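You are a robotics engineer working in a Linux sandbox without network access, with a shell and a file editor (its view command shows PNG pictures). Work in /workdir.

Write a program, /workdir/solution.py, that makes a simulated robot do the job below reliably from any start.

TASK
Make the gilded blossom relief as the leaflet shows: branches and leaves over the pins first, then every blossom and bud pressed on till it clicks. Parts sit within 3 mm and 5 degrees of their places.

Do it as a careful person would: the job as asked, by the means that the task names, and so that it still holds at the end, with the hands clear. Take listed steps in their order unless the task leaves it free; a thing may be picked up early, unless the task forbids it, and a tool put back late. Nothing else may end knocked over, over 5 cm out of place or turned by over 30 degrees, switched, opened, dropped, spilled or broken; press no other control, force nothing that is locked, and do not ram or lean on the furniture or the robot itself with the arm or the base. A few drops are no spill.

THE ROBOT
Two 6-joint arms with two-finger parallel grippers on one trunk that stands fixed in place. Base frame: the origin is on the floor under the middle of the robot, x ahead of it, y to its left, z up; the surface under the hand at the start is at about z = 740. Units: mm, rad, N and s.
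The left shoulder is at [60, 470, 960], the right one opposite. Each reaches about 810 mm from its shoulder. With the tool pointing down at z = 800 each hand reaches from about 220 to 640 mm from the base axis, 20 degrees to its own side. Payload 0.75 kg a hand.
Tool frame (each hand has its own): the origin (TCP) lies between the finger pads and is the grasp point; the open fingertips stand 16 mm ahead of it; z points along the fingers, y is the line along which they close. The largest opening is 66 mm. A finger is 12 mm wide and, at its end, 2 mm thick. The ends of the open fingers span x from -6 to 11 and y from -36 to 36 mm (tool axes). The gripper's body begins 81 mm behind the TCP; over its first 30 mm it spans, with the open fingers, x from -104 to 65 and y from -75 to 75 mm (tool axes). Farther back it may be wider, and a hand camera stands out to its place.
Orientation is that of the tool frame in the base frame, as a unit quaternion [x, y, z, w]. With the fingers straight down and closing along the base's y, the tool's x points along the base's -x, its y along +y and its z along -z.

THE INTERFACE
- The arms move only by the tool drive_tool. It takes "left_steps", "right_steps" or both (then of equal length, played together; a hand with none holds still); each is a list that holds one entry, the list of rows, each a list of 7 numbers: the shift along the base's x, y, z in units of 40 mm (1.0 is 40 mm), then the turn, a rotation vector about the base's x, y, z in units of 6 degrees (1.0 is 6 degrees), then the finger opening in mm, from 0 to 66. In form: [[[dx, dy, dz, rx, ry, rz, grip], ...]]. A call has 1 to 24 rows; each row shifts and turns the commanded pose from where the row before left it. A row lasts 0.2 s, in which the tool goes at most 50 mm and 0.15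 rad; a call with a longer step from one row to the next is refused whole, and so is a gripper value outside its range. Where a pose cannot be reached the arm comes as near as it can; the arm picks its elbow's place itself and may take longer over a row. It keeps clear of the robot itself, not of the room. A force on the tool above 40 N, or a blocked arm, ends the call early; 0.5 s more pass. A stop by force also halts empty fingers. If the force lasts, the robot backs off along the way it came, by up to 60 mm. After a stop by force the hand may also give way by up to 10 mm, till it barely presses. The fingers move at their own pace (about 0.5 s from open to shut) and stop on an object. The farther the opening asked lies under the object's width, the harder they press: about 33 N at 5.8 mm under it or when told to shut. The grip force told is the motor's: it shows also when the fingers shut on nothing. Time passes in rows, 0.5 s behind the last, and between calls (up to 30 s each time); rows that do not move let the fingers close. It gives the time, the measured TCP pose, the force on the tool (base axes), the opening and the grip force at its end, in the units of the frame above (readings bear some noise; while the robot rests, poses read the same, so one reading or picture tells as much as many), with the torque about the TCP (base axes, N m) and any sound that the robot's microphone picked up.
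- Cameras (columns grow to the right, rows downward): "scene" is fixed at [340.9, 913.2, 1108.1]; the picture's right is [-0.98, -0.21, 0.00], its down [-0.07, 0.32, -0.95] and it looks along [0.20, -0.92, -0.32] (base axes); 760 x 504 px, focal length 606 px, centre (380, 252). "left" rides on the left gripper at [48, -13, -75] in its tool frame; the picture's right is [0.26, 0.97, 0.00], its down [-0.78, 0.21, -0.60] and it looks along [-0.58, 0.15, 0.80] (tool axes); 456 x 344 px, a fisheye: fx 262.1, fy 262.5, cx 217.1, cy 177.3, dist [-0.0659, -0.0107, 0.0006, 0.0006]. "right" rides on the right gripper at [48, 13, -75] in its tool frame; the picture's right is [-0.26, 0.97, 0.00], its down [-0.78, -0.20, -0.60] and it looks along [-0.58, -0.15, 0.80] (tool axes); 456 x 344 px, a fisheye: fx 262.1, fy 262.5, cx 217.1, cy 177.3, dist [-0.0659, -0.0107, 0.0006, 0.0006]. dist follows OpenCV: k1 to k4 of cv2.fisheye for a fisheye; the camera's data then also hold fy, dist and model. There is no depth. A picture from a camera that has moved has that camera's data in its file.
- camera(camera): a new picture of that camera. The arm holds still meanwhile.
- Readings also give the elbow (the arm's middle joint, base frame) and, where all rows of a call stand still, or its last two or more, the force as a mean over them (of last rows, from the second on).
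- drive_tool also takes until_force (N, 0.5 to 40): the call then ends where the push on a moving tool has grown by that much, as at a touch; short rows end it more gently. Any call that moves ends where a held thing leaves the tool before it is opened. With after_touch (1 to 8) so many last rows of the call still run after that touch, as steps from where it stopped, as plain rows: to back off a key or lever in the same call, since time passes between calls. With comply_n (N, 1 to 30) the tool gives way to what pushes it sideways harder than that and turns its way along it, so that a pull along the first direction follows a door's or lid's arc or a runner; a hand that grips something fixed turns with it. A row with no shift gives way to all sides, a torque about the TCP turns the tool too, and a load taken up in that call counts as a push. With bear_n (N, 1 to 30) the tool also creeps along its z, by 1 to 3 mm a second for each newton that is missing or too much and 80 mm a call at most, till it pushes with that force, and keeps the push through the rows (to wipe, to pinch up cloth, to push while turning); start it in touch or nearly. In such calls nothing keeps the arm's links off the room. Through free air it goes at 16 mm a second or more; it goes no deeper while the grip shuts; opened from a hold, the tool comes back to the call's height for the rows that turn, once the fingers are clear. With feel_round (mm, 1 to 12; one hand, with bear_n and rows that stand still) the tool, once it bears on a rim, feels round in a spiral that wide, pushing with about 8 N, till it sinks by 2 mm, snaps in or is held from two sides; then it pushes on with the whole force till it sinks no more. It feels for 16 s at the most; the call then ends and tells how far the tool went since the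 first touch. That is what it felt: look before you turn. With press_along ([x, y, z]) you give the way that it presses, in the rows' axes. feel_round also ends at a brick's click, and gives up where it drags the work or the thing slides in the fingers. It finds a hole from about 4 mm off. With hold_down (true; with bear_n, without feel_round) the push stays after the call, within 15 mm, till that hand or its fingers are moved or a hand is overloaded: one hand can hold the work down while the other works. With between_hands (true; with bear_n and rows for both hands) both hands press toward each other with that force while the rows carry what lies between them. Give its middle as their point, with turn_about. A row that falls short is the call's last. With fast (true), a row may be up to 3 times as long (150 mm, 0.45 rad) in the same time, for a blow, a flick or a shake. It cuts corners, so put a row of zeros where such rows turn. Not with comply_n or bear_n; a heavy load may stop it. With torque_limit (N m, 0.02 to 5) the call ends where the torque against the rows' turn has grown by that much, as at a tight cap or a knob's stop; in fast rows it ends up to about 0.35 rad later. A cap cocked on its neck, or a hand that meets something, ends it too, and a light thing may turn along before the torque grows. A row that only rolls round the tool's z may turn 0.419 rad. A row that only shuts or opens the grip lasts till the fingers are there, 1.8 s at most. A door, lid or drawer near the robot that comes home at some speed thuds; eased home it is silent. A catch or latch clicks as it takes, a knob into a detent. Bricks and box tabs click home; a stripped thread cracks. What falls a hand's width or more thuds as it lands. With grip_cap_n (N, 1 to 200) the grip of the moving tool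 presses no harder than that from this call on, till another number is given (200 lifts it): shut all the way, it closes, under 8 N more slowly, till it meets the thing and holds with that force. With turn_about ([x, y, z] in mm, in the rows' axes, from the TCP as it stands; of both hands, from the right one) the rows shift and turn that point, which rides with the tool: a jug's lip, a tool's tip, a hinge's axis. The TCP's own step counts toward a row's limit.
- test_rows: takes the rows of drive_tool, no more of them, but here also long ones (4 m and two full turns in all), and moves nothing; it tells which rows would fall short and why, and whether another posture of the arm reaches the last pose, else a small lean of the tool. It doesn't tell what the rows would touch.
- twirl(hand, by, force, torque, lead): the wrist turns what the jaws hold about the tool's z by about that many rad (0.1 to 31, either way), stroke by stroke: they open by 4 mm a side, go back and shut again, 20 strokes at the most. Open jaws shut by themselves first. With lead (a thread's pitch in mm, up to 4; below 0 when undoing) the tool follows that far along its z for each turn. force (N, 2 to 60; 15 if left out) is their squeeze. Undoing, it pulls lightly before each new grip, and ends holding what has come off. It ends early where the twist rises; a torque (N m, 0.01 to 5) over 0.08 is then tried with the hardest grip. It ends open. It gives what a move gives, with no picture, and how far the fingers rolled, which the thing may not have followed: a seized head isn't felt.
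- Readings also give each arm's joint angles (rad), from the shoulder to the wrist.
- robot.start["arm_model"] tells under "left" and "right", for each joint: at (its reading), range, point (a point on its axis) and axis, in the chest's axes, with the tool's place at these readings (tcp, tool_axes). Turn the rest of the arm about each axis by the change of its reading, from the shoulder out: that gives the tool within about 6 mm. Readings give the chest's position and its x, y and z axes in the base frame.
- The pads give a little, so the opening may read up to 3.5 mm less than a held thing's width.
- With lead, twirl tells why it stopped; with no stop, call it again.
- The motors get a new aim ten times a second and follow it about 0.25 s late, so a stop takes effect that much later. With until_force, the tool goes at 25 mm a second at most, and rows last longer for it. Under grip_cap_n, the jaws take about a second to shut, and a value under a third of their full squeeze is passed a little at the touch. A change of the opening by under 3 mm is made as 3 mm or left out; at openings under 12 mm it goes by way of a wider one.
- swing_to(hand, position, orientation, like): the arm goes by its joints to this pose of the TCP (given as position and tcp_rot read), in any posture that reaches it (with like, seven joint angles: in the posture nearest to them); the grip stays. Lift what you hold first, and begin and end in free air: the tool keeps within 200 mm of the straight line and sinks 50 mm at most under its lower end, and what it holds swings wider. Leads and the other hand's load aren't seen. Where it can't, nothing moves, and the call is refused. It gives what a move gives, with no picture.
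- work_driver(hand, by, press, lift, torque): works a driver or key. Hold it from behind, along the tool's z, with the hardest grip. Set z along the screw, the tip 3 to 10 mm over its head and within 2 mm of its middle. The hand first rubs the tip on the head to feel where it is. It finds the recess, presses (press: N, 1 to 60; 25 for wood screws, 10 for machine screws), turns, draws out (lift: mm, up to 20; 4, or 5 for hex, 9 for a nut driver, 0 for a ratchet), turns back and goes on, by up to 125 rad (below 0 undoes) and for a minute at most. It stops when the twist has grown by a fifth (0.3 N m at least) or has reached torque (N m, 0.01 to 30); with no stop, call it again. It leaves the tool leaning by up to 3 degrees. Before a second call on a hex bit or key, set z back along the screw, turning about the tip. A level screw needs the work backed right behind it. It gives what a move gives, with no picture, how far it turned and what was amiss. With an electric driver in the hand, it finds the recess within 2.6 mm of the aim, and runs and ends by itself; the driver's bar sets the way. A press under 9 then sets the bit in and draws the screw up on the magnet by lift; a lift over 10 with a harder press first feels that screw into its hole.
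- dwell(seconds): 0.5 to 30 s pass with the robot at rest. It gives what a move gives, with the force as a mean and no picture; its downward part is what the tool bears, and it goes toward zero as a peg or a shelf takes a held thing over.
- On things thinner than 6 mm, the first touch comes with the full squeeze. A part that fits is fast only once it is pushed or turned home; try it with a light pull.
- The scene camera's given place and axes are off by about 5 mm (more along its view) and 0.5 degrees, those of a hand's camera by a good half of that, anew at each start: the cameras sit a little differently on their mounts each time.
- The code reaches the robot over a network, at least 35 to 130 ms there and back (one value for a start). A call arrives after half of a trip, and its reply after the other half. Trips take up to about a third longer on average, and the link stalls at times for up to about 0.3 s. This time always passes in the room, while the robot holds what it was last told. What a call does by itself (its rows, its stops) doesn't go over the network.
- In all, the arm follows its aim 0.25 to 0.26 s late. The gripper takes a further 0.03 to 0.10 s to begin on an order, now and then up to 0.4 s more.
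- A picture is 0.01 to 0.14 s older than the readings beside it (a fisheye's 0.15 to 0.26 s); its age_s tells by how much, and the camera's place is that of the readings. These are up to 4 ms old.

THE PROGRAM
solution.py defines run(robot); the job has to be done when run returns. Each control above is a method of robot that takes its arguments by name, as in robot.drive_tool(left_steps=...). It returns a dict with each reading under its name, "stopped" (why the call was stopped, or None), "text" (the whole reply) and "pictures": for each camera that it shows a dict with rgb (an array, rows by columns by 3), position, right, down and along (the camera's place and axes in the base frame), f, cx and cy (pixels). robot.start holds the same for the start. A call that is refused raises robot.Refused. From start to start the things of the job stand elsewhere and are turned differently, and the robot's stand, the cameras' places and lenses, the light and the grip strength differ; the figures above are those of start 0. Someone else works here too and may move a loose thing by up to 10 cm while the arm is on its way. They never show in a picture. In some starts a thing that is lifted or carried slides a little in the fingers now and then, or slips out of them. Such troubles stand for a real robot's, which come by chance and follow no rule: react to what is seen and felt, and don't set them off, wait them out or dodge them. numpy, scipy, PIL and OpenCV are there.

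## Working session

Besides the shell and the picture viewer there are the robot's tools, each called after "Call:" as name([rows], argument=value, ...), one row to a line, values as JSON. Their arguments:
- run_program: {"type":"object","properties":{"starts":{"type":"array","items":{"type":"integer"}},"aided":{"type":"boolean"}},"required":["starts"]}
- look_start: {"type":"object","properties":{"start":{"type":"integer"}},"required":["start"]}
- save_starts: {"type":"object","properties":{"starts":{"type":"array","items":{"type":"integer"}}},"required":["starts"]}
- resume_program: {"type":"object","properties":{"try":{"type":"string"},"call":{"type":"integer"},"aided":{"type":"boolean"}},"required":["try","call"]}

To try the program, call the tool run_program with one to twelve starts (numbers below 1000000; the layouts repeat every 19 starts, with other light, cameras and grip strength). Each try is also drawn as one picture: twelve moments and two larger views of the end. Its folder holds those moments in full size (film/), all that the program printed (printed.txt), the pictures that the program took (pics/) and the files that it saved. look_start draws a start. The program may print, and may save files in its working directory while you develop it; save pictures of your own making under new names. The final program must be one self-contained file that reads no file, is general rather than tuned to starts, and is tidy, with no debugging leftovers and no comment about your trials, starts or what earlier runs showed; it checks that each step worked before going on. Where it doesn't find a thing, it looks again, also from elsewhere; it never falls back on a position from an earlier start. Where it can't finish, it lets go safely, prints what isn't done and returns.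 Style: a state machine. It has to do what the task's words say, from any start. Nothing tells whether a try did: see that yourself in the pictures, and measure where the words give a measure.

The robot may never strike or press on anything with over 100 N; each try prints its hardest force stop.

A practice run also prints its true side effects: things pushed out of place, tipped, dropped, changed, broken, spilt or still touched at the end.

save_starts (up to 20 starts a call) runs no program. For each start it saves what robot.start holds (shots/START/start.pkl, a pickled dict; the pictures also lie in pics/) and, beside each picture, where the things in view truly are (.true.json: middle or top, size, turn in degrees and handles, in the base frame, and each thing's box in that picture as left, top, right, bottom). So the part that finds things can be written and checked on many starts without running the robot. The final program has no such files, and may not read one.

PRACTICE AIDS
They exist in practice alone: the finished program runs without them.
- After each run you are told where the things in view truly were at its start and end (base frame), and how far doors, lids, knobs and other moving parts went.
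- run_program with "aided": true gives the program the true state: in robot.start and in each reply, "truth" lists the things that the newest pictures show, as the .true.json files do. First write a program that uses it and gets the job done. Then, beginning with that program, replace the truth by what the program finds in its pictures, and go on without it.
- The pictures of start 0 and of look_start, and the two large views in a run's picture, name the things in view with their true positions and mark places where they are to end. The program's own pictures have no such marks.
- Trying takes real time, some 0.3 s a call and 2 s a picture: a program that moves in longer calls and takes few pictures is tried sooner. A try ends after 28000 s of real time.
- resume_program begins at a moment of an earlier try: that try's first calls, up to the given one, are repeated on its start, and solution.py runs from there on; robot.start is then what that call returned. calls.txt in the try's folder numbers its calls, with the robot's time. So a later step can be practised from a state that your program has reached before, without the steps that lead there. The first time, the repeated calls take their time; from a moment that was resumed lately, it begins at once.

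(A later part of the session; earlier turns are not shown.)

```bash
cd /workdir/dev; cat src/a_geometry.py src/b_shapes.py
```

```text
from itertools import islice, product

import cv2
import numpy as np
from scipy.linalg import block_diag
from scipy.optimize import linear_sum_assignment
from scipy.spatial.transform import Rotation

UP = np.array([0., 0., 1.])
DEG = np.pi / 180


# ---------------------------------------------------------------- geometry

def rx(a):
    return np.array([[1, 0, 0], [0, np.cos(a), -np.sin(a)], [0, np.sin(a), np.cos(a)]])


def ry(a):
    return np.array([[np.cos(a), 0, np.sin(a)], [0, 1, 0], [-np.sin(a), 0, np.cos(a)]])


def rz(a):
    return np.array([[np.cos(a), -np.sin(a), 0], [np.sin(a), np.cos(a), 0], [0, 0, 1]])


def expm(vector):
    return cv2.Rodrigues(np.asarray(vector, float))[0]


def logm(matrix):
    return Rotation.from_matrix(matrix).as_rotvec()


def frame(rotation=np.eye(3), position=(0, 0, 0)):
    pose = np.eye(4)
    pose[:3, :3], pose[:3, 3] = rotation, position
    return pose


def shift(*position):
    return frame(position=np.ravel(position))


def flat(x, y, z, yaw):
    return frame(rz(yaw), (x, y, z))


def inv(pose):
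    return frame(pose[:3, :3].T, -pose[:3, :3].T @ pose[:3, 3])


def apply(pose, points):
    return np.asarray(points) @ pose[:3, :3].T + pose[:3, 3]


def twist(six):
    """The pose for a rotation vector followed by a shift."""
    return frame(expm(six[:3]), six[3:])


def untwist(pose):
    return np.r_[logm(pose[:3, :3]), pose[:3, 3]]


def yaw_of(pose):
    return np.arctan2(pose[1, 0] - pose[0, 1], pose[0, 0] + pose[1, 1])


def lean_of(pose):
    return np.arccos(np.clip(pose[2, 2], -1, 1))


def wrap(angle, period=2 * np.pi):
    return (angle + period / 2) % period - period / 2


def norm(vector):
    return np.linalg.norm(vector, axis=-1)


def apart(a, b):
    """The level distance between two poses."""
    return norm(a[:2, 3] - b[:2, 3])


def spread(*sigmas):
    return np.diag(np.square(np.hstack(sigmas)))


def pointing(heading, tilt):
    """A tool that points down, leans out towards the heading and closes across it."""
    return rz(heading) @ ry(np.pi - tilt)


# ---------------------------------------------------------------- what the things look like

COLOURS = {'table': (160, 150, 135), 'gold': (195, 140, 45), 'pin': (38, 27, 17), 'wood': (80, 52, 36),
           'pink': (215, 112, 118), 'ruby': (135, 42, 48), 'white': (240, 220, 190), 'amber': (205, 145, 42),
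           'green': (120, 160, 75), 'red': (160, 38, 30), 'finger': (35, 30, 25)}
MATERIAL = {name: number for number, name in enumerate(COLOURS)}
CIRCLE = np.stack([np.cos(np.arange(32) * np.pi / 16), np.sin(np.arange(32) * np.pi / 16)], 1)


class Hull:
    """A convex solid given by its corners. It is drawn as if it were `front` mm nearer."""

    def __init__(self, colour, corners, front=0):
        self.colour, self.front = colour, front
        self.corners = np.asarray(corners, float)
        self.middle = self.corners.mean(0)
        self.radius = norm(self.corners - self.middle).max()

    def placed(self, pose):
        return Hull(self.colour, apply(pose, self.corners), self.front)

    def rim(self, eye):
        rays = self.corners - eye
        rays /= norm(rays)[:, None]
        axis = rays.mean(0) / norm(rays.mean(0))
        if (rays @ axis).min() < .05:
            axis = -UP
        side = np.cross(axis, [.6, .8, .013])
        seen = np.stack([rays @ side, rays @ np.cross(axis, side)], 1) / np.maximum(rays @ axis, 1e-3)[:, None]
        return self.corners[cv2.convexHull(seen.astype(np.float32) * 1000, returnPoints=False)[:, 0]]


class Ellipsoid:
    def __init__(self, colour, middle, axes, front=0):
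        self.colour, self.front = colour, front
        self.middle, self.axes = np.asarray(middle, float), np.asarray(axes, float)
        self.radius = norm(self.axes.T).max()

    def placed(self, pose):
        return Ellipsoid(self.colour, apply(pose, self.middle), pose[:3, :3] @ self.axes, self.front)

    def rim(self, eye):
        c = np.linalg.solve(self.axes, eye - self.middle)
        a = np.cross(c, [.6, .8, .013])
        b = np.cross(c, a)
        circle = CIRCLE @ np.array([a / norm(a), b / norm(b)]) * np.sqrt(max(1 - 1 / (c @ c), 1e-6))
        return (c / (c @ c) + circle) @ self.axes.T + self.middle


def lathe(colour, x, y, profile, front=0):
    """A round solid from pairs of radius and height."""
    return Hull(colour, [(x + r * c, y + r * s, z) for r, z in profile for c, s in CIRCLE], front)


def ring(colour, x, y, radius):
    return [lathe(colour, x, y, [(radius, 0), (radius, 9)]), lathe('pin', x, y, [(4.2, 9), (4.2, 9.02)], 12)]


def petals(colour, count, out, height, rise, sizes):
    turns = [rz(2 * np.pi * k / count) for k in range(count)]
    return [Ellipsoid(colour, turn @ [out, 0, height], turn @ ry(-rise) @ np.diag(sizes)) for turn in turns]


FINGER_TIP = np.array([(x, y, 16.9) for x in (-1.1, 8.9) for y in (-.1, 1.85)])
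FINGER_WAIST = np.array([(x, y, -35) for x in (-19.8, 19.2) for y in (5.05, 24.5)])
FINGER_ROOT = np.array([(x, y, z) for x in (-21, 21)
                        for y, z in ((4.6, -30), (23, -30), (33, -35), (37, -44), (37, -64), (7, -64))])


def finger_solids(opening):
    """Both fingers' wedges, then their roots, in the tool's axes."""
    return [Hull('finger', (corners + [0, opening / 2, 0]) * [1, side, 1])
            for corners in (np.vstack([FINGER_TIP, FINGER_WAIST]), FINGER_ROOT) for side in (1, -1)]


class Kind:
    """A sort of thing. Its origin is on its underside; `discs` (x, y, radius, top) cover it."""

    def __init__(self, name, colour, solids, folds, level, discs, holes=((0, 0),)):
        self.name, self.colour, self.solids, self.level = name, colour, solids, level
        self.period = 2 * np.pi / folds
        self.turns = [frame(rz(yaw)) for yaw in np.linspace(0, 2 * np.pi, min(folds, 24), False)]
        self.discs, self.holes = np.array(discs, float), np.array(holes, float)
        self.radius = (norm(self.discs[:, :2]) + self.discs[:, 2]).max()
        self.cell = 5. if self.radius > 150 else 2. if self.radius > 40 else 1.25
        self.yaws = np.linspace(0, self.period, int(np.ceil(self.period * self.radius / self.cell / 2.5)), False)
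        self.stencils = [self.stencil(yaw) for yaw in self.yaws]

    def stencil(self, yaw):
        """Weights for a view from above: positive on the kind's own colour, negative round it."""
        half = int(self.radius / self.cell) + 5
        inside = np.zeros((2 * half + 1,) * 2, np.uint8)
        for solid in self.solids:
            if solid.colour == self.colour:
                rim = (solid.rim(UP * 1e4) @ rz(yaw).T)[:, :2] / self.cell + half
                cv2.fillPoly(inside, [np.round((rim - (rim - rim.mean(0)) * .04) * 16).astype(np.int32)], 1, shift=4)
        halo = cv2.dilate(inside, cv2.getStructuringElement(cv2.MORPH_ELLIPSE, (9, 9))) - inside
        return (inside / inside.sum() - halo / halo.sum()).astype(np.float32)


def blossom(name, colour, heart, out, length, width):
    solids = petals(colour, 5, out, 10.9, .22, (length, width, 1.5))
    solids += [Ellipsoid(heart, (0, 0, 11.7), np.diag([4.53, 4.53, 3.2]), 10),
               lathe('pin', 0, 0, [(7.3, 0), (7.3, 8)], -10)]
    return Kind(name, colour, solids, 5, 11, [(0, 0, out + length, 14.5)])


def branch(name, holes, *limbs):
    """Limbs are chains of (u, v, width, height) in the panel's axes; the origin lies between the holes."""
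    middle = np.mean(holes, 0)
    holes = holes - middle
    section = [(-1, 0), (1, 0)] + [(np.cos(a), .5 + .5 * np.sin(a)) for a in np.linspace(0, np.pi, 11)]
    solids, discs, spans = [], [(x, y, 9, 9) for x, y in holes], []
    for limb in limbs:
        knots = np.array(limb, float) - [*middle, 0, 0]
        for a, b in zip(knots, knots[1:]):
            length = norm((b - a)[:2])
            step = (b - a) / length
            a, b = [end + sign * 6 * step * (norm(holes - end[:2]).min() < 1) for end, sign in ((a, 1), (b, -1))]
            across = np.array([-step[1], step[0]])
            solids.append(Hull('wood', [(*(k[:2] + across * s * k[2] / 2), z * k[3])
                                        for k in (a, b) for s, z in section]))
            discs += [(x, y, w / 2 + .5, h) for x, y, w, h in np.linspace(a, b, int(length / 5) + 1)]
            spans.append((a, b))
    for x, y in holes:
        solids += ring('wood', x, y, 8.9)
    kind = Kind(name, 'wood', solids, 1, 5, discs, holes)
    kind.spans, kind.middle = spans, middle
    return kind


WHITE = blossom('white blossom', 'white', 'amber', 10.36, 7.58, 6.87)
PINK = blossom('pink blossom', 'pink', 'ruby', 9.25, 6.05, 5.78)
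BUD = Kind('bud', 'red', [lathe('red', 0, 0, [(7.48, 0), (7.48, 11)]),
                          Ellipsoid('red', (0, 0, 10), np.diag([7.95, 7.95, 8.6]))], 360, 10, [(0, 0, 8, 19)])
LEAF = Kind('leaf rosette', 'green', petals('green', 6, 12.41, 5, .138, (6.92, 4.72, 2.94)) + ring('green', 0, 0, 8),
            6, 5, [(0, 0, 19.3, 9)])
BRANCHES = [
    branch('thick branch', [(-105, -70), (-45, -35)],
           [(-141.8, -99.9, 15.4, 9.3), (-105, -70, 14.6, 9.1), (-73.1, -57.9, 14.1, 9.4), (-45, -35, 13.3, 9.4),
            (-18.2, -19.9, 13, 9)]),
    branch('long branch', [(20, 8), (75, 50)],
           [(-6.3, -12.2, 12.9, 8.9), (20, 8, 12.1, 8.8), (44.6, 34.2, 11, 9.2), (75, 50, 10.5, 8.6),
            (105.8, 64.2, 9.2, 9), (133.2, 92.4, 8.1, 8.8)],
           [(44.6, 33.6, 7.8, 6.2), (42.1, 56, 5.9, 6.2), (34.3, 75.5, 4.2, 6.2)],
           [(108, 63.7, 7.5, 6.2), (135.9, 56.2, 4.5, 6.2)]),
    branch('forked branch', [(-88, -5), (-75, 55)],
           [(-77.9, -44.1, 12.6, 8.9), (-88, -5, 11.8, 8.6), (-87.8, 26.1, 10.3, 9.2), (-75, 55, 9.4, 8.9),
            (-62, 96.2, 8.1, 9)],
           [(-86.9, 26.1, 7.3, 6.2), (-60, 30.2, 6, 6.2), (-40, 45.8, 4.3, 6.2)],
           [(-88.7, 26, 7.4, 6.2), (-102.1, 26.1, 5.9, 6.2), (-116.1, 32.1, 4, 6.2)]),
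    branch('bent branch', [(25, -55), (90, -50)],
           [(-14.3, -35.8, 12.9, 8.7), (25, -55, 12, 8.6), (58.2, -46.9, 10.8, 9.1), (90, -50, 9.5, 8.6),
            (136.1, -29.8, 8.7, 8.7)],
           [(58.8, -45.4, 7.5, 6.2), (72.1, -20.9, 4.3, 6.2)])]
CLICKING = [BUD, PINK, WHITE]
KINDS = BRANCHES + [LEAF] + CLICKING

# The leaflet's design, in the panel's axes: u along its long side, v up the picture.
LEAF_PINS = [(-20, 60), (85, 0), (-40, -87)]
PINK_PINS = [(-125, 36), (-88, -5), (20, 8), (30, 85), (90, -50)]
WHITE_PINS = [(-105, -70), (-75, 55), (-45, -35), (25, -55), (75, 50)]
PINS = np.array(LEAF_PINS + PINK_PINS + WHITE_PINS, float)
HALF_PANEL = np.array([149.3, 109.1])
FACE, SHOULDER, PIN_TOP = 20., 29., 36.2
PIN_TIP = [(2.44, 28.5)] + [(2.44 * np.cos(a), 32.7 + 3.3 * np.sin(a)) for a in np.linspace(0, 1.45, 5)]
PANEL = Kind('panel', 'gold',
             [Hull('gold', [(*(HALF_PANEL * (u, v)), z) for u in (-1, 1) for v in (-1, 1) for z in (0, FACE)], -1e6)]
             + [lathe('pin', u, v, [(3.65, FACE), (3.65, 28.5)], -3) for u, v in PINS]
             + [lathe('pin', u, v, PIN_TIP) for u, v in PINS],
             2, FACE, [(0, 0, norm(HALF_PANEL), 0)] + [(u, v, 3.7, PIN_TOP) for u, v in PINS])
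```

```bash
cd /workdir/dev; cat src/c_vision.py
```

```text
# ---------------------------------------------------------------- pictures

def shades(rgb):
    """Brightness and two colour differences, all logarithmic."""
    log = np.log(np.asarray(rgb, np.float32) + 12)
    return np.stack([.2 * log.sum(-1), log[..., 0] - log[..., 1], .7 * (log[..., 1] - log[..., 2])], -1)


SHADES = shades(list(COLOURS.values()))


def sample(image, pixels):
    return cv2.remap(image, pixels.astype(np.float32), None, cv2.INTER_LINEAR, borderMode=cv2.BORDER_REPLICATE)


class Match:
    """A model laid on a picture: its pose in the camera's axes, how sure that is, and how well the edges agree."""

    def __init__(self, pose, covariance, agreeing=0, visible=0):
        self.pose, self.covariance, self.agreeing = pose, covariance, agreeing
        self.score = agreeing / (visible + 4)
        self.merit = agreeing * self.score


class Picture:
    """A picture of a hand's fisheye camera. Bodies are pairs of solids and a pose in the camera's axes."""

    def __init__(self, data):
        self.rgb = np.asarray(data['rgb'])
        self.size = np.array(self.rgb.shape[1::-1])
        u, _, vt = np.linalg.svd(np.array([data['right'], data['down'], data['along']], float).T)
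        self.told = frame(u @ vt, data['position'])
        self.focal = np.array([data['f'], data['fy']])
        self.centre = np.array([data['cx'], data['cy']])
        self.lens = np.r_[data['dist'][::-1], 1]
        self.shades = shades(self.rgb)
        self.light = (self.rgb.astype(np.float32) / 255) ** 2.2 * 255
        self.hidden = np.zeros(self.size[::-1] * 2, bool)

    def project(self, points):
        off = np.maximum(np.hypot(points[..., 0], points[..., 1]), 1e-9)
        angle = np.minimum(np.arctan2(off, points[..., 2]), 1.6)
        return points[..., :2] * (angle * np.polyval(self.lens, angle ** 2) / off)[..., None] * self.focal + self.centre

    def shows(self, pixels):
        inside = ((pixels > 4) & (pixels < self.size - 5)).all(-1) & (norm(pixels - self.size / 2) < 236)
        return inside & ~self.lookup(self.hidden, pixels)

    def lookup(self, fine, pixels):
        """Reads an image of twice the picture's resolution."""
        at = np.clip(np.round(pixels * 2 + .5).astype(int), 0, self.size * 2 - 1)
        return fine[at[..., 1], at[..., 0]]

    def outlines(self, bodies, own=False):
        """For each solid in front of the camera: its distance, `own`, its material, its rim and the rim's pixels."""
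        found = []
        for solids, pose in bodies:
            eye = inv(pose)[:3, 3]
            for solid in solids:
                middle = apply(pose, solid.middle)
                if middle[2] + solid.radius < .5 * norm(middle):
                    continue
                rim = solid.rim(eye)
                rim = np.vstack([rim, rim[:1]])
                rays = (rim - eye) / norm(rim - eye)[:, None]
                way = np.r_[0, np.cumsum(norm(np.diff(rays, axis=0)) + 1e-9)] * self.focal[0]
                steps = np.linspace(0, way[-1], max(12, int(way[-1] / (5 if solid.radius > 100 else 1.6))), False)
                rim = np.stack([np.interp(steps, way, column) for column in rim.T], 1)
                found.append((norm(middle) - solid.front, own, MATERIAL[solid.colour], rim,
                              self.project(apply(pose, rim))))
        return found

    def paint(self, outlines):
        """An image of the outlines' numbers, from 1 on."""
        numbers = np.zeros(self.hidden.shape, np.uint16)
        for number, outline in enumerate(outlines):
            cv2.fillPoly(numbers, [np.round((outline[4] * 2 + .5) * 16).astype(np.int32)], number + 1, shift=4)
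        return numbers

    def hide(self, body, margin):
        disc = cv2.getStructuringElement(cv2.MORPH_ELLIPSE, (4 * margin + 1,) * 2)
        self.hidden |= cv2.dilate(self.paint(self.outlines([body])), disc) > 0

    def edges(self, body, others):
        """A body's visible edge points among other outlines, their pixels and normals, and both sides' materials."""
        found = sorted(self.outlines([body], True) + others, key=lambda outline: -outline[0])
        numbers = self.paint(found)
        materials = np.array([MATERIAL['table']] + [outline[2] for outline in found])
        parts = [(np.zeros((0, 3)), np.zeros((0, 2)), np.zeros((0, 2)), np.zeros(0, int))]
        for number, (_, own, _, rim, pixels) in enumerate(found):
            if own:
                normals = (np.roll(pixels, -1, 0) - np.roll(pixels, 1, 0))[:, ::-1] * (1, -1)
                normals *= np.sign((normals * (pixels - pixels.mean(0))).sum()) / (norm(normals)[:, None] + 1e-9)
                parts.append((rim, pixels, normals, np.full(len(rim), number + 1)))
        points, pixels, normals, own = map(np.concatenate, zip(*parts))
        deep, within, beyond, far = (self.lookup(numbers, pixels + off * normals) for off in (-2.2, -1, 1.2, 2.6))
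        inner, outer = materials[own], materials[beyond]
        keep = ((materials[deep] == inner) & (materials[within] == inner) & (beyond < own) & (outer != inner)
                & (materials[far] == outer) & self.shows(pixels)
                & ((inner != MATERIAL['finger']) | (points[:, 2] > -22)))
        return points[keep], pixels[keep], normals[keep], inner[keep], outer[keep]

    def seek(self, pixels, normals, inner, outer, reach, shaded=False):
        """How far along its normal each edge really lies, and whether it was found.

        In the fingers' shade the materials don't tell an edge's contrast, so it is measured."""
        steps = np.arange(-reach - 3, reach + 3.01, .5)
        lines = pixels[:, None] + steps[None, :, None] * normals[:, None]
        seen = sample(self.shades, lines)
        contrast = seen[:, :4].mean(1) - seen[:, -4:].mean(1) if shaded else SHADES[inner] - SHADES[outer]
        contrast /= np.maximum((contrast ** 2).sum(1), .05)[:, None]
        level = np.einsum('ijk,ik->ij', seen, contrast)
        count, rows = len(steps) - 12, np.arange(len(pixels))
        fall = sum(level[:, 6 - k:6 - k + count] - level[:, 6 + k:6 + k + count] for k in (1, 2, 3, 4)) / 3.2
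        best = (np.minimum(fall, .8 + .2 * fall) * np.exp(-.5 * (steps[6:-6] / (1.1 * reach)) ** 2)).argmax(1)
        light = sample(self.light, lines)[rows[:, None], best[:, None] + np.arange(13)]
        outside = light[:, 10:12].mean(1)
        change = light[:, 1:3].mean(1) - outside
        # Leaving out the background's own colour keeps its shadows from shifting the edge.
        alike = outside * ((change * outside).sum(1) / ((outside ** 2).sum(1) + 1e-6))[:, None]
        axis = change if shaded else change - .9 * alike
        share = np.einsum('ijk,ik->ij', light, axis / ((change * axis).sum(1) + 1e-4)[:, None])
        slope = np.maximum(-np.diff(share), 0)[:, 1:-1] ** 2
        off = steps[6 + best] + slope @ (np.arange(10) - 4.5) * .5 / (slope.sum(1) + 1e-6)
        return off, (fall[rows, best] > .3) & (best > 0) & (best < count - 1)

    def match(self, solids, guess, covariance, others=(), widest=6, shaded=False):
        """Moves a model from the guessed pose, within the given doubt, till its edges lie on the picture's.

        A seventh unknown is how far blur has moved all the edges outward."""
        prior, x, others = np.linalg.inv(block_diag(covariance, .15 ** 2)), np.zeros(7), self.outlines(others)
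        for reach in [reach for reach in (24, 16, 10, 6, 4, 2, 2) if reach <= widest]:
            points, pixels, normals, inner, outer = self.edges((solids, guess @ twist(x[:6])), others)
            if len(points) < 8:
                return Match(guess, covariance)
            off, found = self.seek(pixels, normals, inner, outer, reach, shaded)
            aims = (pixels * normals).sum(1) + off

            def miss(seven):
                return (self.project(apply(guess @ twist(seven[:6]), points)) * normals).sum(1) + seven[6] - aims

            for _ in range(3):
                misses = miss(x)
                slopes = np.stack([miss(x + step) - misses for step in np.eye(7) * 1e-4], 1) / 1e-4
                weights = found / (1 + (misses / (.4 * reach)) ** 2) ** 2 / (.3 * reach) ** 2
                information = slopes.T @ (slopes * weights[:, None]) + prior
                x = x - np.linalg.solve(information, slopes.T @ (weights * misses) + prior @ x)
        agreeing = (found & (abs(miss(x)) < 1)).sum()
        return Match(guess @ twist(x[:6]), np.linalg.inv(information)[:6, :6], agreeing, len(points))

    def candidates(self, kind, camera, floor, middle, half, count):
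        """Rough poses for a kind on a level floor, from its colour in a square view from above."""
        ticks = np.arange(-half - kind.radius, half + kind.radius, kind.cell)
        grid = np.stack([*np.meshgrid(ticks + middle[0], ticks + middle[1]),
                         np.full((len(ticks),) * 2, floor + kind.level)], -1)
        pixels = self.project(apply(inv(camera), grid))
        seen = self.shows(pixels)
        if seen.sum() < 50:
            return []
        view = sample(self.shades, pixels)
        bright = np.where(seen, view[..., 0], np.median(view[seen][:, 0]))
        ground = cv2.medianBlur((bright * 70).astype(np.uint8), int(32 / kind.cell) * 2 + 1) / np.float32(70)
        share = colour_share(kind.colour, bright - ground, view[..., 1], view[..., 2] / .7)
        share = np.pad(np.where(seen, share, .4).astype(np.float32), len(kind.stencils[0]) // 2, 'edge')
        scores = np.array([cv2.matchTemplate(share, stencil, cv2.TM_CCORR) for stencil in kind.stencils])
        best, poses = scores.max(0), []
        while len(poses) < count and best.max() > .2:
            row, column = np.unravel_index(best.argmax(), best.shape)
            poses.append(flat(*grid[row, column, :2], floor, kind.yaws[scores[:, row, column].argmax()]))
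            best[norm(grid - grid[row, column]) < 25] = 0
        return poses


def colour_share(colour, bright, red, yellow):
    """0 to 1: how well a pixel suits a colour, from its brightness over the ground and its two tints."""
    def over(value, limit, width=.1):
        return np.clip((value - limit) / width + .5, 0, 1)

    if colour == 'gold':
        return over(yellow, .6, .2) * over(red, .05) * over(bright, -.5)
    if colour == 'green':
        return over(-red, .07)
    if colour == 'red':
        return over(red, .8, .2)
    if colour == 'pink':
        return over(red, .3) * over(-yellow, -.15) * over(-red, -1., .2)
    if colour == 'white':
        return over(bright, .08, .08) * over(-red, -.27) * over(red, -.08) * over(-yellow, -.55, .2)
    return over(-bright, .22, .16) * over(red, .14) * over(-red, -.7) * over(-yellow, -.65, .2) * over(yellow, .02)
```

```bash
cd /workdir/dev; cat src/d_arm.py src/e_scene.py
```

```text
# ---------------------------------------------------------------- the arms

LINK_TO_TOOL = ry(np.pi / 2)
REACH = 592.
JOINTS = [0, 1, 3, 4, 5, 6]
STIFFNESS = np.array([43, 265, 227, 10, 37, 10]) * 1e3
TIP = np.array([4., 0., 14.])
OPEN = 66.


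class Arm:
    """One arm's geometry and drive. `angles` are as the motors read them; `errors` turn them into true poses."""

    def __init__(self, robot, side):
        self.robot, self.side = robot, side
        self.sign = 1 if side == 'left' else -1
        model = robot.start['arm_model'][side]
        joints = np.array([model['point'][1], model['point'][3], model['point'][5], model['tcp']], float)
        self.shoulder = joints[0] + robot.start['chest position']
        self.lengths = norm(np.diff(joints, axis=0))
        self.senses, self.zeros, self.readings = np.array([-self.sign, 1, 1, -self.sign, 1, -self.sign]), 0., 0
        self.read(robot.start)
        self.aim, self.grip = self.angles + self.springs(self.angles)[0], OPEN
        self.halted, self.clicked, self.parked = False, False, False
        self.mount = inv(self.forward(self.angles)) @ Picture(robot.start['pictures'][side]).told
        self.fingers, self.errors, self.fingers_seen = inv(self.mount), np.zeros(12), False

    def forward(self, angles):
        upper = rz(angles[0]) @ ry(angles[1])
        lower = upper @ ry(angles[2])
        hand = lower @ rx(angles[3]) @ ry(angles[4]) @ rx(angles[5])
        return frame(hand @ LINK_TO_TOOL, self.shoulder + self.lengths @ [upper[:, 0], lower[:, 0], hand[:, 0]])

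    def backward(self, pose):
        a, b, c = self.lengths
        wrist = pose[:3, 3] - c * pose[:3, 2] - self.shoulder
        d = min(norm(wrist), a + b - 1e-3)
        waist = np.arctan2(wrist[1], wrist[0])
        upper = -np.arctan2(wrist[2], norm(wrist[:2])) - np.arccos((a * a + d * d - b * b) / (2 * a * d))
        elbow = np.arccos((d * d - a * a - b * b) / (2 * a * b))
        m = (rz(waist) @ ry(upper + elbow)).T @ pose[:3, :3] @ LINK_TO_TOOL.T
        return np.array([waist, upper, elbow, np.arctan2(m[1, 0], -m[2, 0]), np.arccos(np.clip(m[0, 0], -1, 1)),
                         np.arctan2(m[0, 1], m[0, 2])])

    def slopes(self, angles):
        """How the tool turns and shifts, in its own axes, with each joint."""
        back = inv(self.forward(angles))
        return np.array([untwist(back @ self.forward(angles + step)) for step in np.eye(6) * 1e-5]).T / 1e-5

    def shifts(self, point):
        """How a point of the tool shifts, in the base's axes, with each joint."""
        slopes = self.slopes(self.angles)
        return self.tool()[:3, :3] @ (slopes[3:] + np.cross(slopes[:3].T, point).T)

    def camera(self, angles, errors=None):
        errors = self.errors if errors is None else errors
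        return self.forward(angles + errors[:6]) @ self.mount @ twist(errors[6:])

    def tool(self, angles=None):
        return self.camera(self.angles if angles is None else angles) @ self.fingers

    def angles_for(self, tool):
        return self.backward(tool @ inv(self.mount @ twist(self.errors[6:]) @ self.fingers)) - self.errors[:6]

    def stretch(self, tool):
        return norm(tool[:3, 3] - self.lengths[2] * tool[:3, 2] - self.shoulder)

    def reaches(self, tool):
        if not 230 < self.stretch(tool) < REACH:
            return False
        angles = self.angles_for(tool)
        return .3 < angles[4] < 2.1 and abs(angles[3]) < 1.7 and abs(angles[5]) < 2.8

    def bearing(self, point):
        return np.arctan2(point[1] - self.shoulder[1], point[0] - self.shoulder[0])

    def read(self, reply):
        """Blends the joints' readings with the tool's, which are finer in position."""
        pose = frame(Rotation.from_quat(reply[self.side + '_tcp_rot']).as_matrix(), reply[self.side + '_position'])
        joints, angles = np.array(reply[self.side + '_joint angles'])[JOINTS] * self.senses, self.backward(pose)
        self.readings += 1
        self.zeros += (angles - joints - self.zeros) / self.readings
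        weighted = self.slopes(angles) * np.repeat([.6, .006], 3)[:, None]
        self.angles = angles + np.linalg.solve(weighted.T @ weighted + np.eye(6), joints + self.zeros - angles)
        self.opening = reply[self.side + '_width']
        self.force = np.array(reply[self.side + '_wrist_force'])

    @staticmethod
    def springs(angles):
        """A joint rests at its aim less a sag, give or take its friction's slack; both grow with its load."""
        forearm = .6 * np.cos(angles[1] + angles[2])
        whole = np.cos(angles[1]) + forearm
        return (np.array([0, -.015 * whole, -.01 * forearm, 0, 0, 0]),
                np.array([.002, .003 + .008 * whole, .005, .0025, .003, .0025]))

    def learn(self, before, trust):
        """After a move in free air, a joint that went has used up its slack; that tells where its aim is."""
        sag, slack = self.springs(self.angles)
        moved, lag = self.angles - before, self.aim - self.angles - sag
        self.aim = self.aim + trust * (np.clip(lag + np.sign(moved) * (abs(moved) > .0015), -slack, slack) - lag)

    def drive(self, aims, rest=0, **options):
        """Leads the joints' aim through the given angles; gives the last reply."""
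        rows, pose = [], self.forward(self.aim)
        for aim in aims:
            goal = self.forward(aim)
            move, turn = goal[:3, 3] - pose[:3, 3], logm(goal[:3, :3] @ pose[:3, :3].T)
            count = int(max(norm(move) / 45, norm(turn) / .14)) + 1
            rows += [(np.r_[move / count / 40, turn / count / (6 * DEG), self.grip].tolist(),
                      frame(expm(turn * k / count) @ pose[:3, :3], pose[:3, 3] + move * k / count))
                     for k in range(1, count + 1)]
            pose = goal
        rows += [([0.] * 6 + [float(self.grip)], pose)] * rest
        for first in range(0, len(rows), 24):
            batch = rows[first:first + 24]
            reply = self.robot.drive_tool(**{self.side + '_steps': [[row for row, _ in batch]]}, **options)
            self.read(reply)
            self.aim, self.parked = self.backward(batch[-1][1]), False
            self.clicked |= 'snap' in reply['text']
            self.halted = bool(reply['stopped']) or 'out of reach' in reply['text']
            if self.halted:
                self.aim = self.angles
                break
        return reply

    def move(self, tools, free=True, **options):
        """Goes through true tool poses, with the joints' sag and slack allowed for."""
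        aims, path = [], [self.angles] + [self.angles_for(tool) for tool in tools]
        for before, goal in zip(path, path[1:]):
            sag, slack = self.springs(goal)
            aims.append(goal + sag + slack * np.clip((goal - before) / .003, -1, 1))
        reply = self.drive(aims, 1, **options)
        if free and not self.halted:
            self.learn(path[-2], [.2, .6, .5, .3, .5, .3])
        return reply

    def nudge(self, step, point=TIP, free=True, **options):
        """Shifts a point of the tool a little. The aim isn't turned, as the arm follows turns only in jerks."""
        effect, before = self.shifts(point), self.angles
        cause = np.linalg.solve(self.slopes(before), np.vstack([np.zeros((3, 3)), self.tool()[:3, :3].T]))
        sag, slack = self.springs(self.angles)
        lag, order = np.clip(self.aim - self.angles - sag, -slack, slack), np.zeros(3)
        for _ in range(100):
            wound = lag + cause @ order
            order += .4 * (step - effect @ (wound - np.clip(wound, -slack, slack)))
        reply = self.drive([self.backward(shift(order) @ self.forward(self.aim))], 1, **options)
        if free and not self.halted:
            self.learn(before, .8)
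        return reply

    def press(self, force, point=TIP):
        """Winds the joints up so that a point of the tool pushes straight down; a force of 0 unwinds them."""
        windup = -force * self.shifts(point)[2] / STIFFNESS
        sag, slack = self.springs(self.angles)
        aim = self.angles + sag + windup + np.clip(windup, -slack, slack)
        self.drive([(self.aim + aim) / 2, aim], 1)

    def set_grip(self, opening):
        self.grip = min(opening, OPEN)
        self.drive([], 1)

    def miss(self, goal, point=TIP):
        return apply(goal, point) - apply(self.tool(), point)

    def route(self, goal):
        """Poses from here to the goal on an arc round the shoulder, which stays within reach."""
        def polar(pose):
            bearing = self.bearing(pose[:3, 3])
            turn = rz(-bearing) @ pose[:3, :3]
            heading = np.arctan2(-turn[0, 1], turn[1, 1])
            lean = logm(rz(-heading) @ turn @ ry(np.pi))
            return np.r_[bearing, norm((pose[:3, 3] - self.shoulder)[:2]), pose[2, 3], heading, rz(heading) @ lean]

        a, b = polar(self.tool()), polar(goal)
        size = max(abs(b - a)[0] * b[1] / 30, norm((b - a)[1:3]) / 30, (abs(b - a)[[0, 3]].sum() + norm((b - a)[4:])) / .12)
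        return [frame(rz(p[0]) @ expm(p[4:]) @ pointing(p[3], 0),
                      (*(self.shoulder + rz(p[0])[:, 0] * p[1])[:2], p[2])) for p in np.linspace(a, b, int(size) + 2)[1:]]

    def photograph(self):
        reply = self.robot.camera(camera=self.side)
        self.clicked |= 'snap' in reply['text']
        self.drive([], rest=1)
        return Picture(reply['pictures'][self.side])


# ---------------------------------------------------------------- what is known of the table

SLIDES = np.vstack([np.zeros(4), np.diag([.25, .2, 4, 4]), -np.diag([.25, .2, 4, 4])])


class Part:
    """A loose part, with its pose in the base frame."""

    def __init__(self, kind, pose, weight=0.):
        self.kind, self.pose, self.weight = kind, pose, weight


class Place:
    """Where a part belongs, in the panel's axes, and where the part on it has been seen."""

    def __init__(self, kind, u, v, z):
        self.kind, self.pose, self.filled, self.clicked, self.tries = kind, shift(u, v, z), None, False, 0

    def __str__(self):
        return '%s at (%.0f, %.0f)' % (self.kind.name, *self.pose[:2, 3])


class Hold:
    """A part's pose in the tool's axes. A picture tells its depth badly, so fits start from an anchor."""

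    def __init__(self, kind, pose):
        self.kind, self.pose, self.anchor, self.depth_doubt, self.gauged = kind, pose, pose, 1., False

    def see(self, pose):
        slide = untwist(inv(self.anchor) @ pose)
        if norm(slide[:3]) > .06 or norm(slide[3:]) > 3:
            self.anchor, self.depth_doubt, self.gauged = pose, 1.5, False
        self.pose = pose

    def gauge(self, eye, lower_by):
        """Moves the part along the line of sight, since a touch has shown it to be that much lower."""
        ray = apply(inv(self.pose), eye) - [0, 0, self.kind.level]
        self.pose = self.anchor = self.pose @ shift(-lower_by * ray / ray[2])
        self.depth_doubt, self.gauged = .15, True


class View:
    def __init__(self, arm, picture):
        self.arm, self.picture, self.angles = arm, picture, arm.angles
        self.panel = None

    @property
    def camera(self):
        return self.arm.camera(self.angles)


class Scene:
    """A Kalman filter over both arms' errors and the panel's pose, and a list of the loose parts."""

    PANEL_AT = slice(24, 28)
    ARM_DOUBT = np.r_[[.012] * 3, [.045] * 3, [.007] * 3, [2.5] * 3]
    ARM_NOISE = np.r_[[.0007] * 3, [.0015] * 3, [.0005] * 3, [.15] * 3]

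    def __init__(self, arms):
        self.state = np.r_[np.zeros(24), 520, 0, 740, 0]
        self.doubt = spread(self.ARM_DOUBT, self.ARM_DOUBT, 1, 1, 1.5, .01)
        self.share = {arm: slice(12 * n, 12 * n + 12) for n, arm in enumerate(arms)}
        for arm in arms:
            arm.errors = self.state[self.share[arm]]
        self.panel_known, self.creep, self.parts = False, (0, 0), []
        self.places = [Place(kind, *kind.middle, FACE) for kind in BRANCHES]
        self.places += [Place(LEAF, u, v, FACE) for u, v in LEAF_PINS]
        self.places += [Place(kind, u, v, SHOULDER) for kind, pins in
                        ((BUD, LEAF_PINS), (PINK, PINK_PINS), (WHITE, WHITE_PINS)) for u, v in pins]

    @property
    def panel(self):
        return flat(*self.state[self.PANEL_AT])

    @property
    def table(self):
        return self.state[26]

    def relief(self, without=None):
        """The panel with what lies on it, as solids in the panel's axes."""
        return PANEL.solids + [solid for place in self.places if place.filled is not None and place is not without
                               for solid in moved(place.kind.solids, place.filled)]

    def loosen_panel(self, distance, angle, pose=None):
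        """Allows for the panel having moved, to a given pose if that is known."""
        self.doubt[self.PANEL_AT, self.PANEL_AT] += spread(distance, distance, 0, angle)
        if pose is not None:
            self.state[[24, 25, 27]] = pose[0, 3], pose[1, 3], yaw_of(pose)

    def view(self, arm, picture):
        """Finds the fingers in a new picture, which tells where the camera sits on the hand, and blots them out."""
        if arm.opening > 60 and not arm.fingers_seen:
            match = picture.match(finger_solids(arm.opening)[:2], arm.fingers,
                                  spread([.007] * 3, [3] * 3), widest=16)
            arm.fingers, arm.fingers_seen = match.pose, match.score > .4
        picture.hide((finger_solids(arm.opening), arm.fingers), 3)
        return View(arm, picture)

    def forecast(self, view, body):
        """A body's pose in the camera's axes, how it hangs on the state, and the doubt about it."""
        def seen(state):
            return inv(view.arm.camera(view.angles, state[self.share[view.arm]])) @ body(state)

        pose, slopes = seen(self.state), np.zeros((6, 28))
        for k in np.r_[self.share[view.arm], self.PANEL_AT]:
            slopes[:, k] = untwist(inv(pose) @ seen(self.state + 1e-5 * np.eye(28)[k])) / 1e-5
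        noise = slopes[:, self.share[view.arm]] * self.ARM_NOISE
        return pose, slopes, slopes @ self.doubt @ slopes.T + noise @ noise.T

    def settle_waists(self):
        """Takes the waists' errors as known, since one arm's views can't tell them from the panel's pose."""
        for k in (0, 12):
            self.doubt -= np.outer(self.doubt[k], self.doubt[k]) / (self.doubt[k, k] + 1e-9)
        self.creep = .7, .003

    def find_panel(self, view, others=(), anywhere=True):
        """Fits the panel to a view, where it was or else anywhere, and learns from that."""
        self.loosen_panel(*self.creep)
        solids = self.relief()
        match = self.fit_panel(view, self.panel, solids, others) if self.panel_known else Match(None, None)
        if match.score < .75 and anywhere:
            poses = view.picture.candidates(PANEL, view.camera, self.table, (450, 0), 280, 2)
            poses = [pose @ turn for pose in poses for turn in PANEL.turns] + [self.panel] * self.panel_known
            best = max((self.fit_panel(view, pose, solids, others, 50) for pose in poses),
                       key=lambda rival: rival.merit, default=match)
            if best.merit > max(1.3 * match.merit, 45) and best.score > .55:
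                match, self.panel_known = best, True
                self.loosen_panel(50, .5, view.camera @ match.pose)
        if match.score < .5 or match.agreeing < 30:
            return False
        before = self.state.copy()
        for _ in range(2):
            guess, slopes, doubt = self.forecast(view, lambda state: flat(*state[self.PANEL_AT]))
            gain = self.doubt @ slopes.T @ np.linalg.inv(doubt)
            self.state[:] = before + gain @ (untwist(inv(guess) @ match.pose) + slopes @ (self.state - before))
        self.doubt -= gain @ (doubt - match.covariance) @ gain.T
        self.doubt = (self.doubt + self.doubt.T) / 2
        view.panel = view.camera @ match.pose
        return True

    def fit_panel(self, view, pose, solids, others, slack=0):
        """Fits the panel near a pose; the slack is in mm, on top of the filter's doubt."""
        offset = inv(self.panel) @ pose
        guess, _, doubt = self.forecast(view, lambda state: flat(*state[self.PANEL_AT]) @ offset)
        doubt += spread(0, 0, slack / 100, slack, slack, 0)
        pixels = 3 * view.picture.focal[0] * np.sqrt(np.trace(doubt[3:, 3:]) + 1e4 * doubt[2, 2]) / norm(guess[:3, 3])
        return view.picture.match(solids, guess, doubt, others, max(6, pixels))

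    def fit_part(self, view, kind, pose, others=(), lean=.004, widest=10):
        """Fits a part that lies level near the given pose."""
        guess, _, doubt = self.forecast(view, lambda state: shift(0, 0, state[26] - self.table) @ pose)
        doubt += spread(lean, lean, .001 if kind is BUD else .15, 6, 6, 50 * lean)
        return view.picture.match(kind.solids, guess, doubt, others, widest)

    def refit(self, view, part):
        """Finds a loose part again from near by; tells whether it still lies there."""
        others = [(self.relief(), inv(view.camera) @ self.panel)]
        lean = .1 if self.on_panel(part.pose[:3, 3]) else .004
        turns = [0] if part.kind in BRANCHES or part.kind is BUD else [0, .33, -.33]
        for turn in turns:
            match = self.fit_part(view, part.kind, part.pose @ frame(rz(turn * part.kind.period)), others, lean, 16)
            if match.score > .6:
                part.pose = view.camera @ match.pose
                return True
        return False

    def carry_along(self, before):
        """Loose parts on the panel go with it."""
        for part in self.parts:
            if (abs((inv(before) @ part.pose)[:2, 3]) < HALF_PANEL).all():
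                part.pose = self.panel @ inv(before) @ part.pose

    def check_place(self, view, place):
        """Fits the part on a place and tells whether it sits right."""
        if view.panel is None:
            return False
        kind, panel = place.kind, inv(view.camera) @ view.panel
        seat = place.pose @ frame(rz(round(yaw_of(place.filled) / kind.period) * kind.period))
        doubt = spread(.03, .03, 1e-3 if kind is BUD else .05, 1, 1, 2)
        match = view.picture.match(kind.solids, panel @ seat, doubt, [(self.relief(place), panel)])
        error = inv(panel @ seat) @ match.pose
        good = (match.score > .55 and match.agreeing > 25 and norm(error[:2, 3]) < 2 and abs(error[2, 3]) < 3
                and lean_of(error) < 4 * DEG and abs(yaw_of(error)) < 4 * DEG)
        if match.score > .55:
            place.filled = seat @ error
        return good

    def fit_held(self, view, hold):
        """Fits a part between the fingers, near where it was gripped or, if it has slid, farther off."""
        def fit(tool_twist, slack, depth, widest):
            guess = view.arm.fingers @ shift(middle) @ twist(np.array(tool_twist, float)) @ shift(-middle) @ hold.anchor
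            doubt = spread(np.array([.03, .03, 1e-3 if kind is BUD else .03, 1.5, 1.5]) * slack, depth)
            return view.picture.match(kind.solids, guess, doubt, behind, widest, shaded=True)

        kind = hold.kind
        middle = apply(hold.anchor, [0, 0, kind.level]) if kind not in BRANCHES else TIP
        behind = [(self.relief(), inv(view.camera) @ self.panel)]
        match = fit([0] * 6, 1, hold.depth_doubt, 6)
        if match.score < .75:
            rivals = [fit([0, lean, turn, x, 0, z], 3, 3, 10) for lean, turn, x, z in SLIDES]
            best = max(rivals, key=lambda rival: rival.merit)
            match = best if best.merit > 1.15 * match.merit else match
        if match.score > .45:
            hold.see(inv(view.arm.fingers) @ match.pose)
        return match.score > .45

    def on_panel(self, point, margin=0.):
        return (abs(apply(inv(self.panel), point)[..., :2]) < HALF_PANEL + margin).all(-1)

    def strays(self):
        return [part for part in self.parts if self.on_panel(part.pose[:3, 3])]

    def find_parts(self, view, middle, half, kinds=KINDS):
        """Updates the list of loose parts from a square of the table; gives those that were seen."""
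        picture, camera, found = view.picture, view.camera, []
        panel = [(PANEL.solids[:1], inv(camera) @ self.panel)]
        for kind in kinds:
            for rough in picture.candidates(kind, camera, self.table, middle, half, 2 if kind in BRANCHES else 7):
                distance = norm(rough[:3, 3] - camera[:3, 3])
                if self.on_panel(rough[:3, 3]) or not within_table(rough[:3, 3]) or distance > 480:
                    continue
                match = self.fit_part(view, kind, rough, panel, widest=10 if distance < 220 else 6)
                outline = picture.focal[0] / distance * (330 if kind in BRANCHES else 2 * np.pi * kind.radius) / 1.6
                least = (.65, .45) if kind in BRANCHES else (.45, .25)
                if match.score > least[0] and match.agreeing > least[1] * outline:
                    found.append(Part(kind, camera @ match.pose, match.score ** 2 * match.agreeing / outline))
        seen = []
        for part in sorted(found, key=lambda part: -part.weight):
            if not any(overlap(part, other) for other in seen):
                seen.append(part)
        for old in list(self.parts):
            points = apply(inv(camera) @ old.pose, np.c_[old.kind.discs[:, :2], old.kind.discs[:, 3] / 2])
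            plain = (old.kind in kinds and (abs(old.pose[:2, 3] - middle[:2]) < half).all() and norm(points).max() < 330
                     and all(picture.shows(picture.project(points + off)).all() for off in np.vstack([np.eye(3), -np.eye(3)]) * 14))
            if plain or any(overlap(old, part) for part in seen):
                self.parts.remove(old)
        self.parts += seen
        return seen


def moved(solids, pose):
    """Copies of solids at a pose."""
    return [solid.placed(pose) for solid in solids]


def within_table(point):
    return 185 < point[0] < 820 and abs(point[1]) < 680


def discs_of(kind, pose):
    """A thing's covering discs in the base frame: x, y, radius, top."""
    tops = apply(pose, kind.discs[:, [0, 1, 3]])
    return np.c_[tops[:, :2], kind.discs[:, 2], tops[:, 2]]


def overlap(a, b):
    first, second = discs_of(a.kind, a.pose), discs_of(b.kind, b.pose)
    near = norm(first[:, None, :2] - second[None, :, :2]) < .7 * (first[:, None, 2] + second[None, :, 2])
    return max(near.any(0).mean(), near.any(1).mean()) > .3 or (a.kind is b.kind and a.kind in BRANCHES)
```

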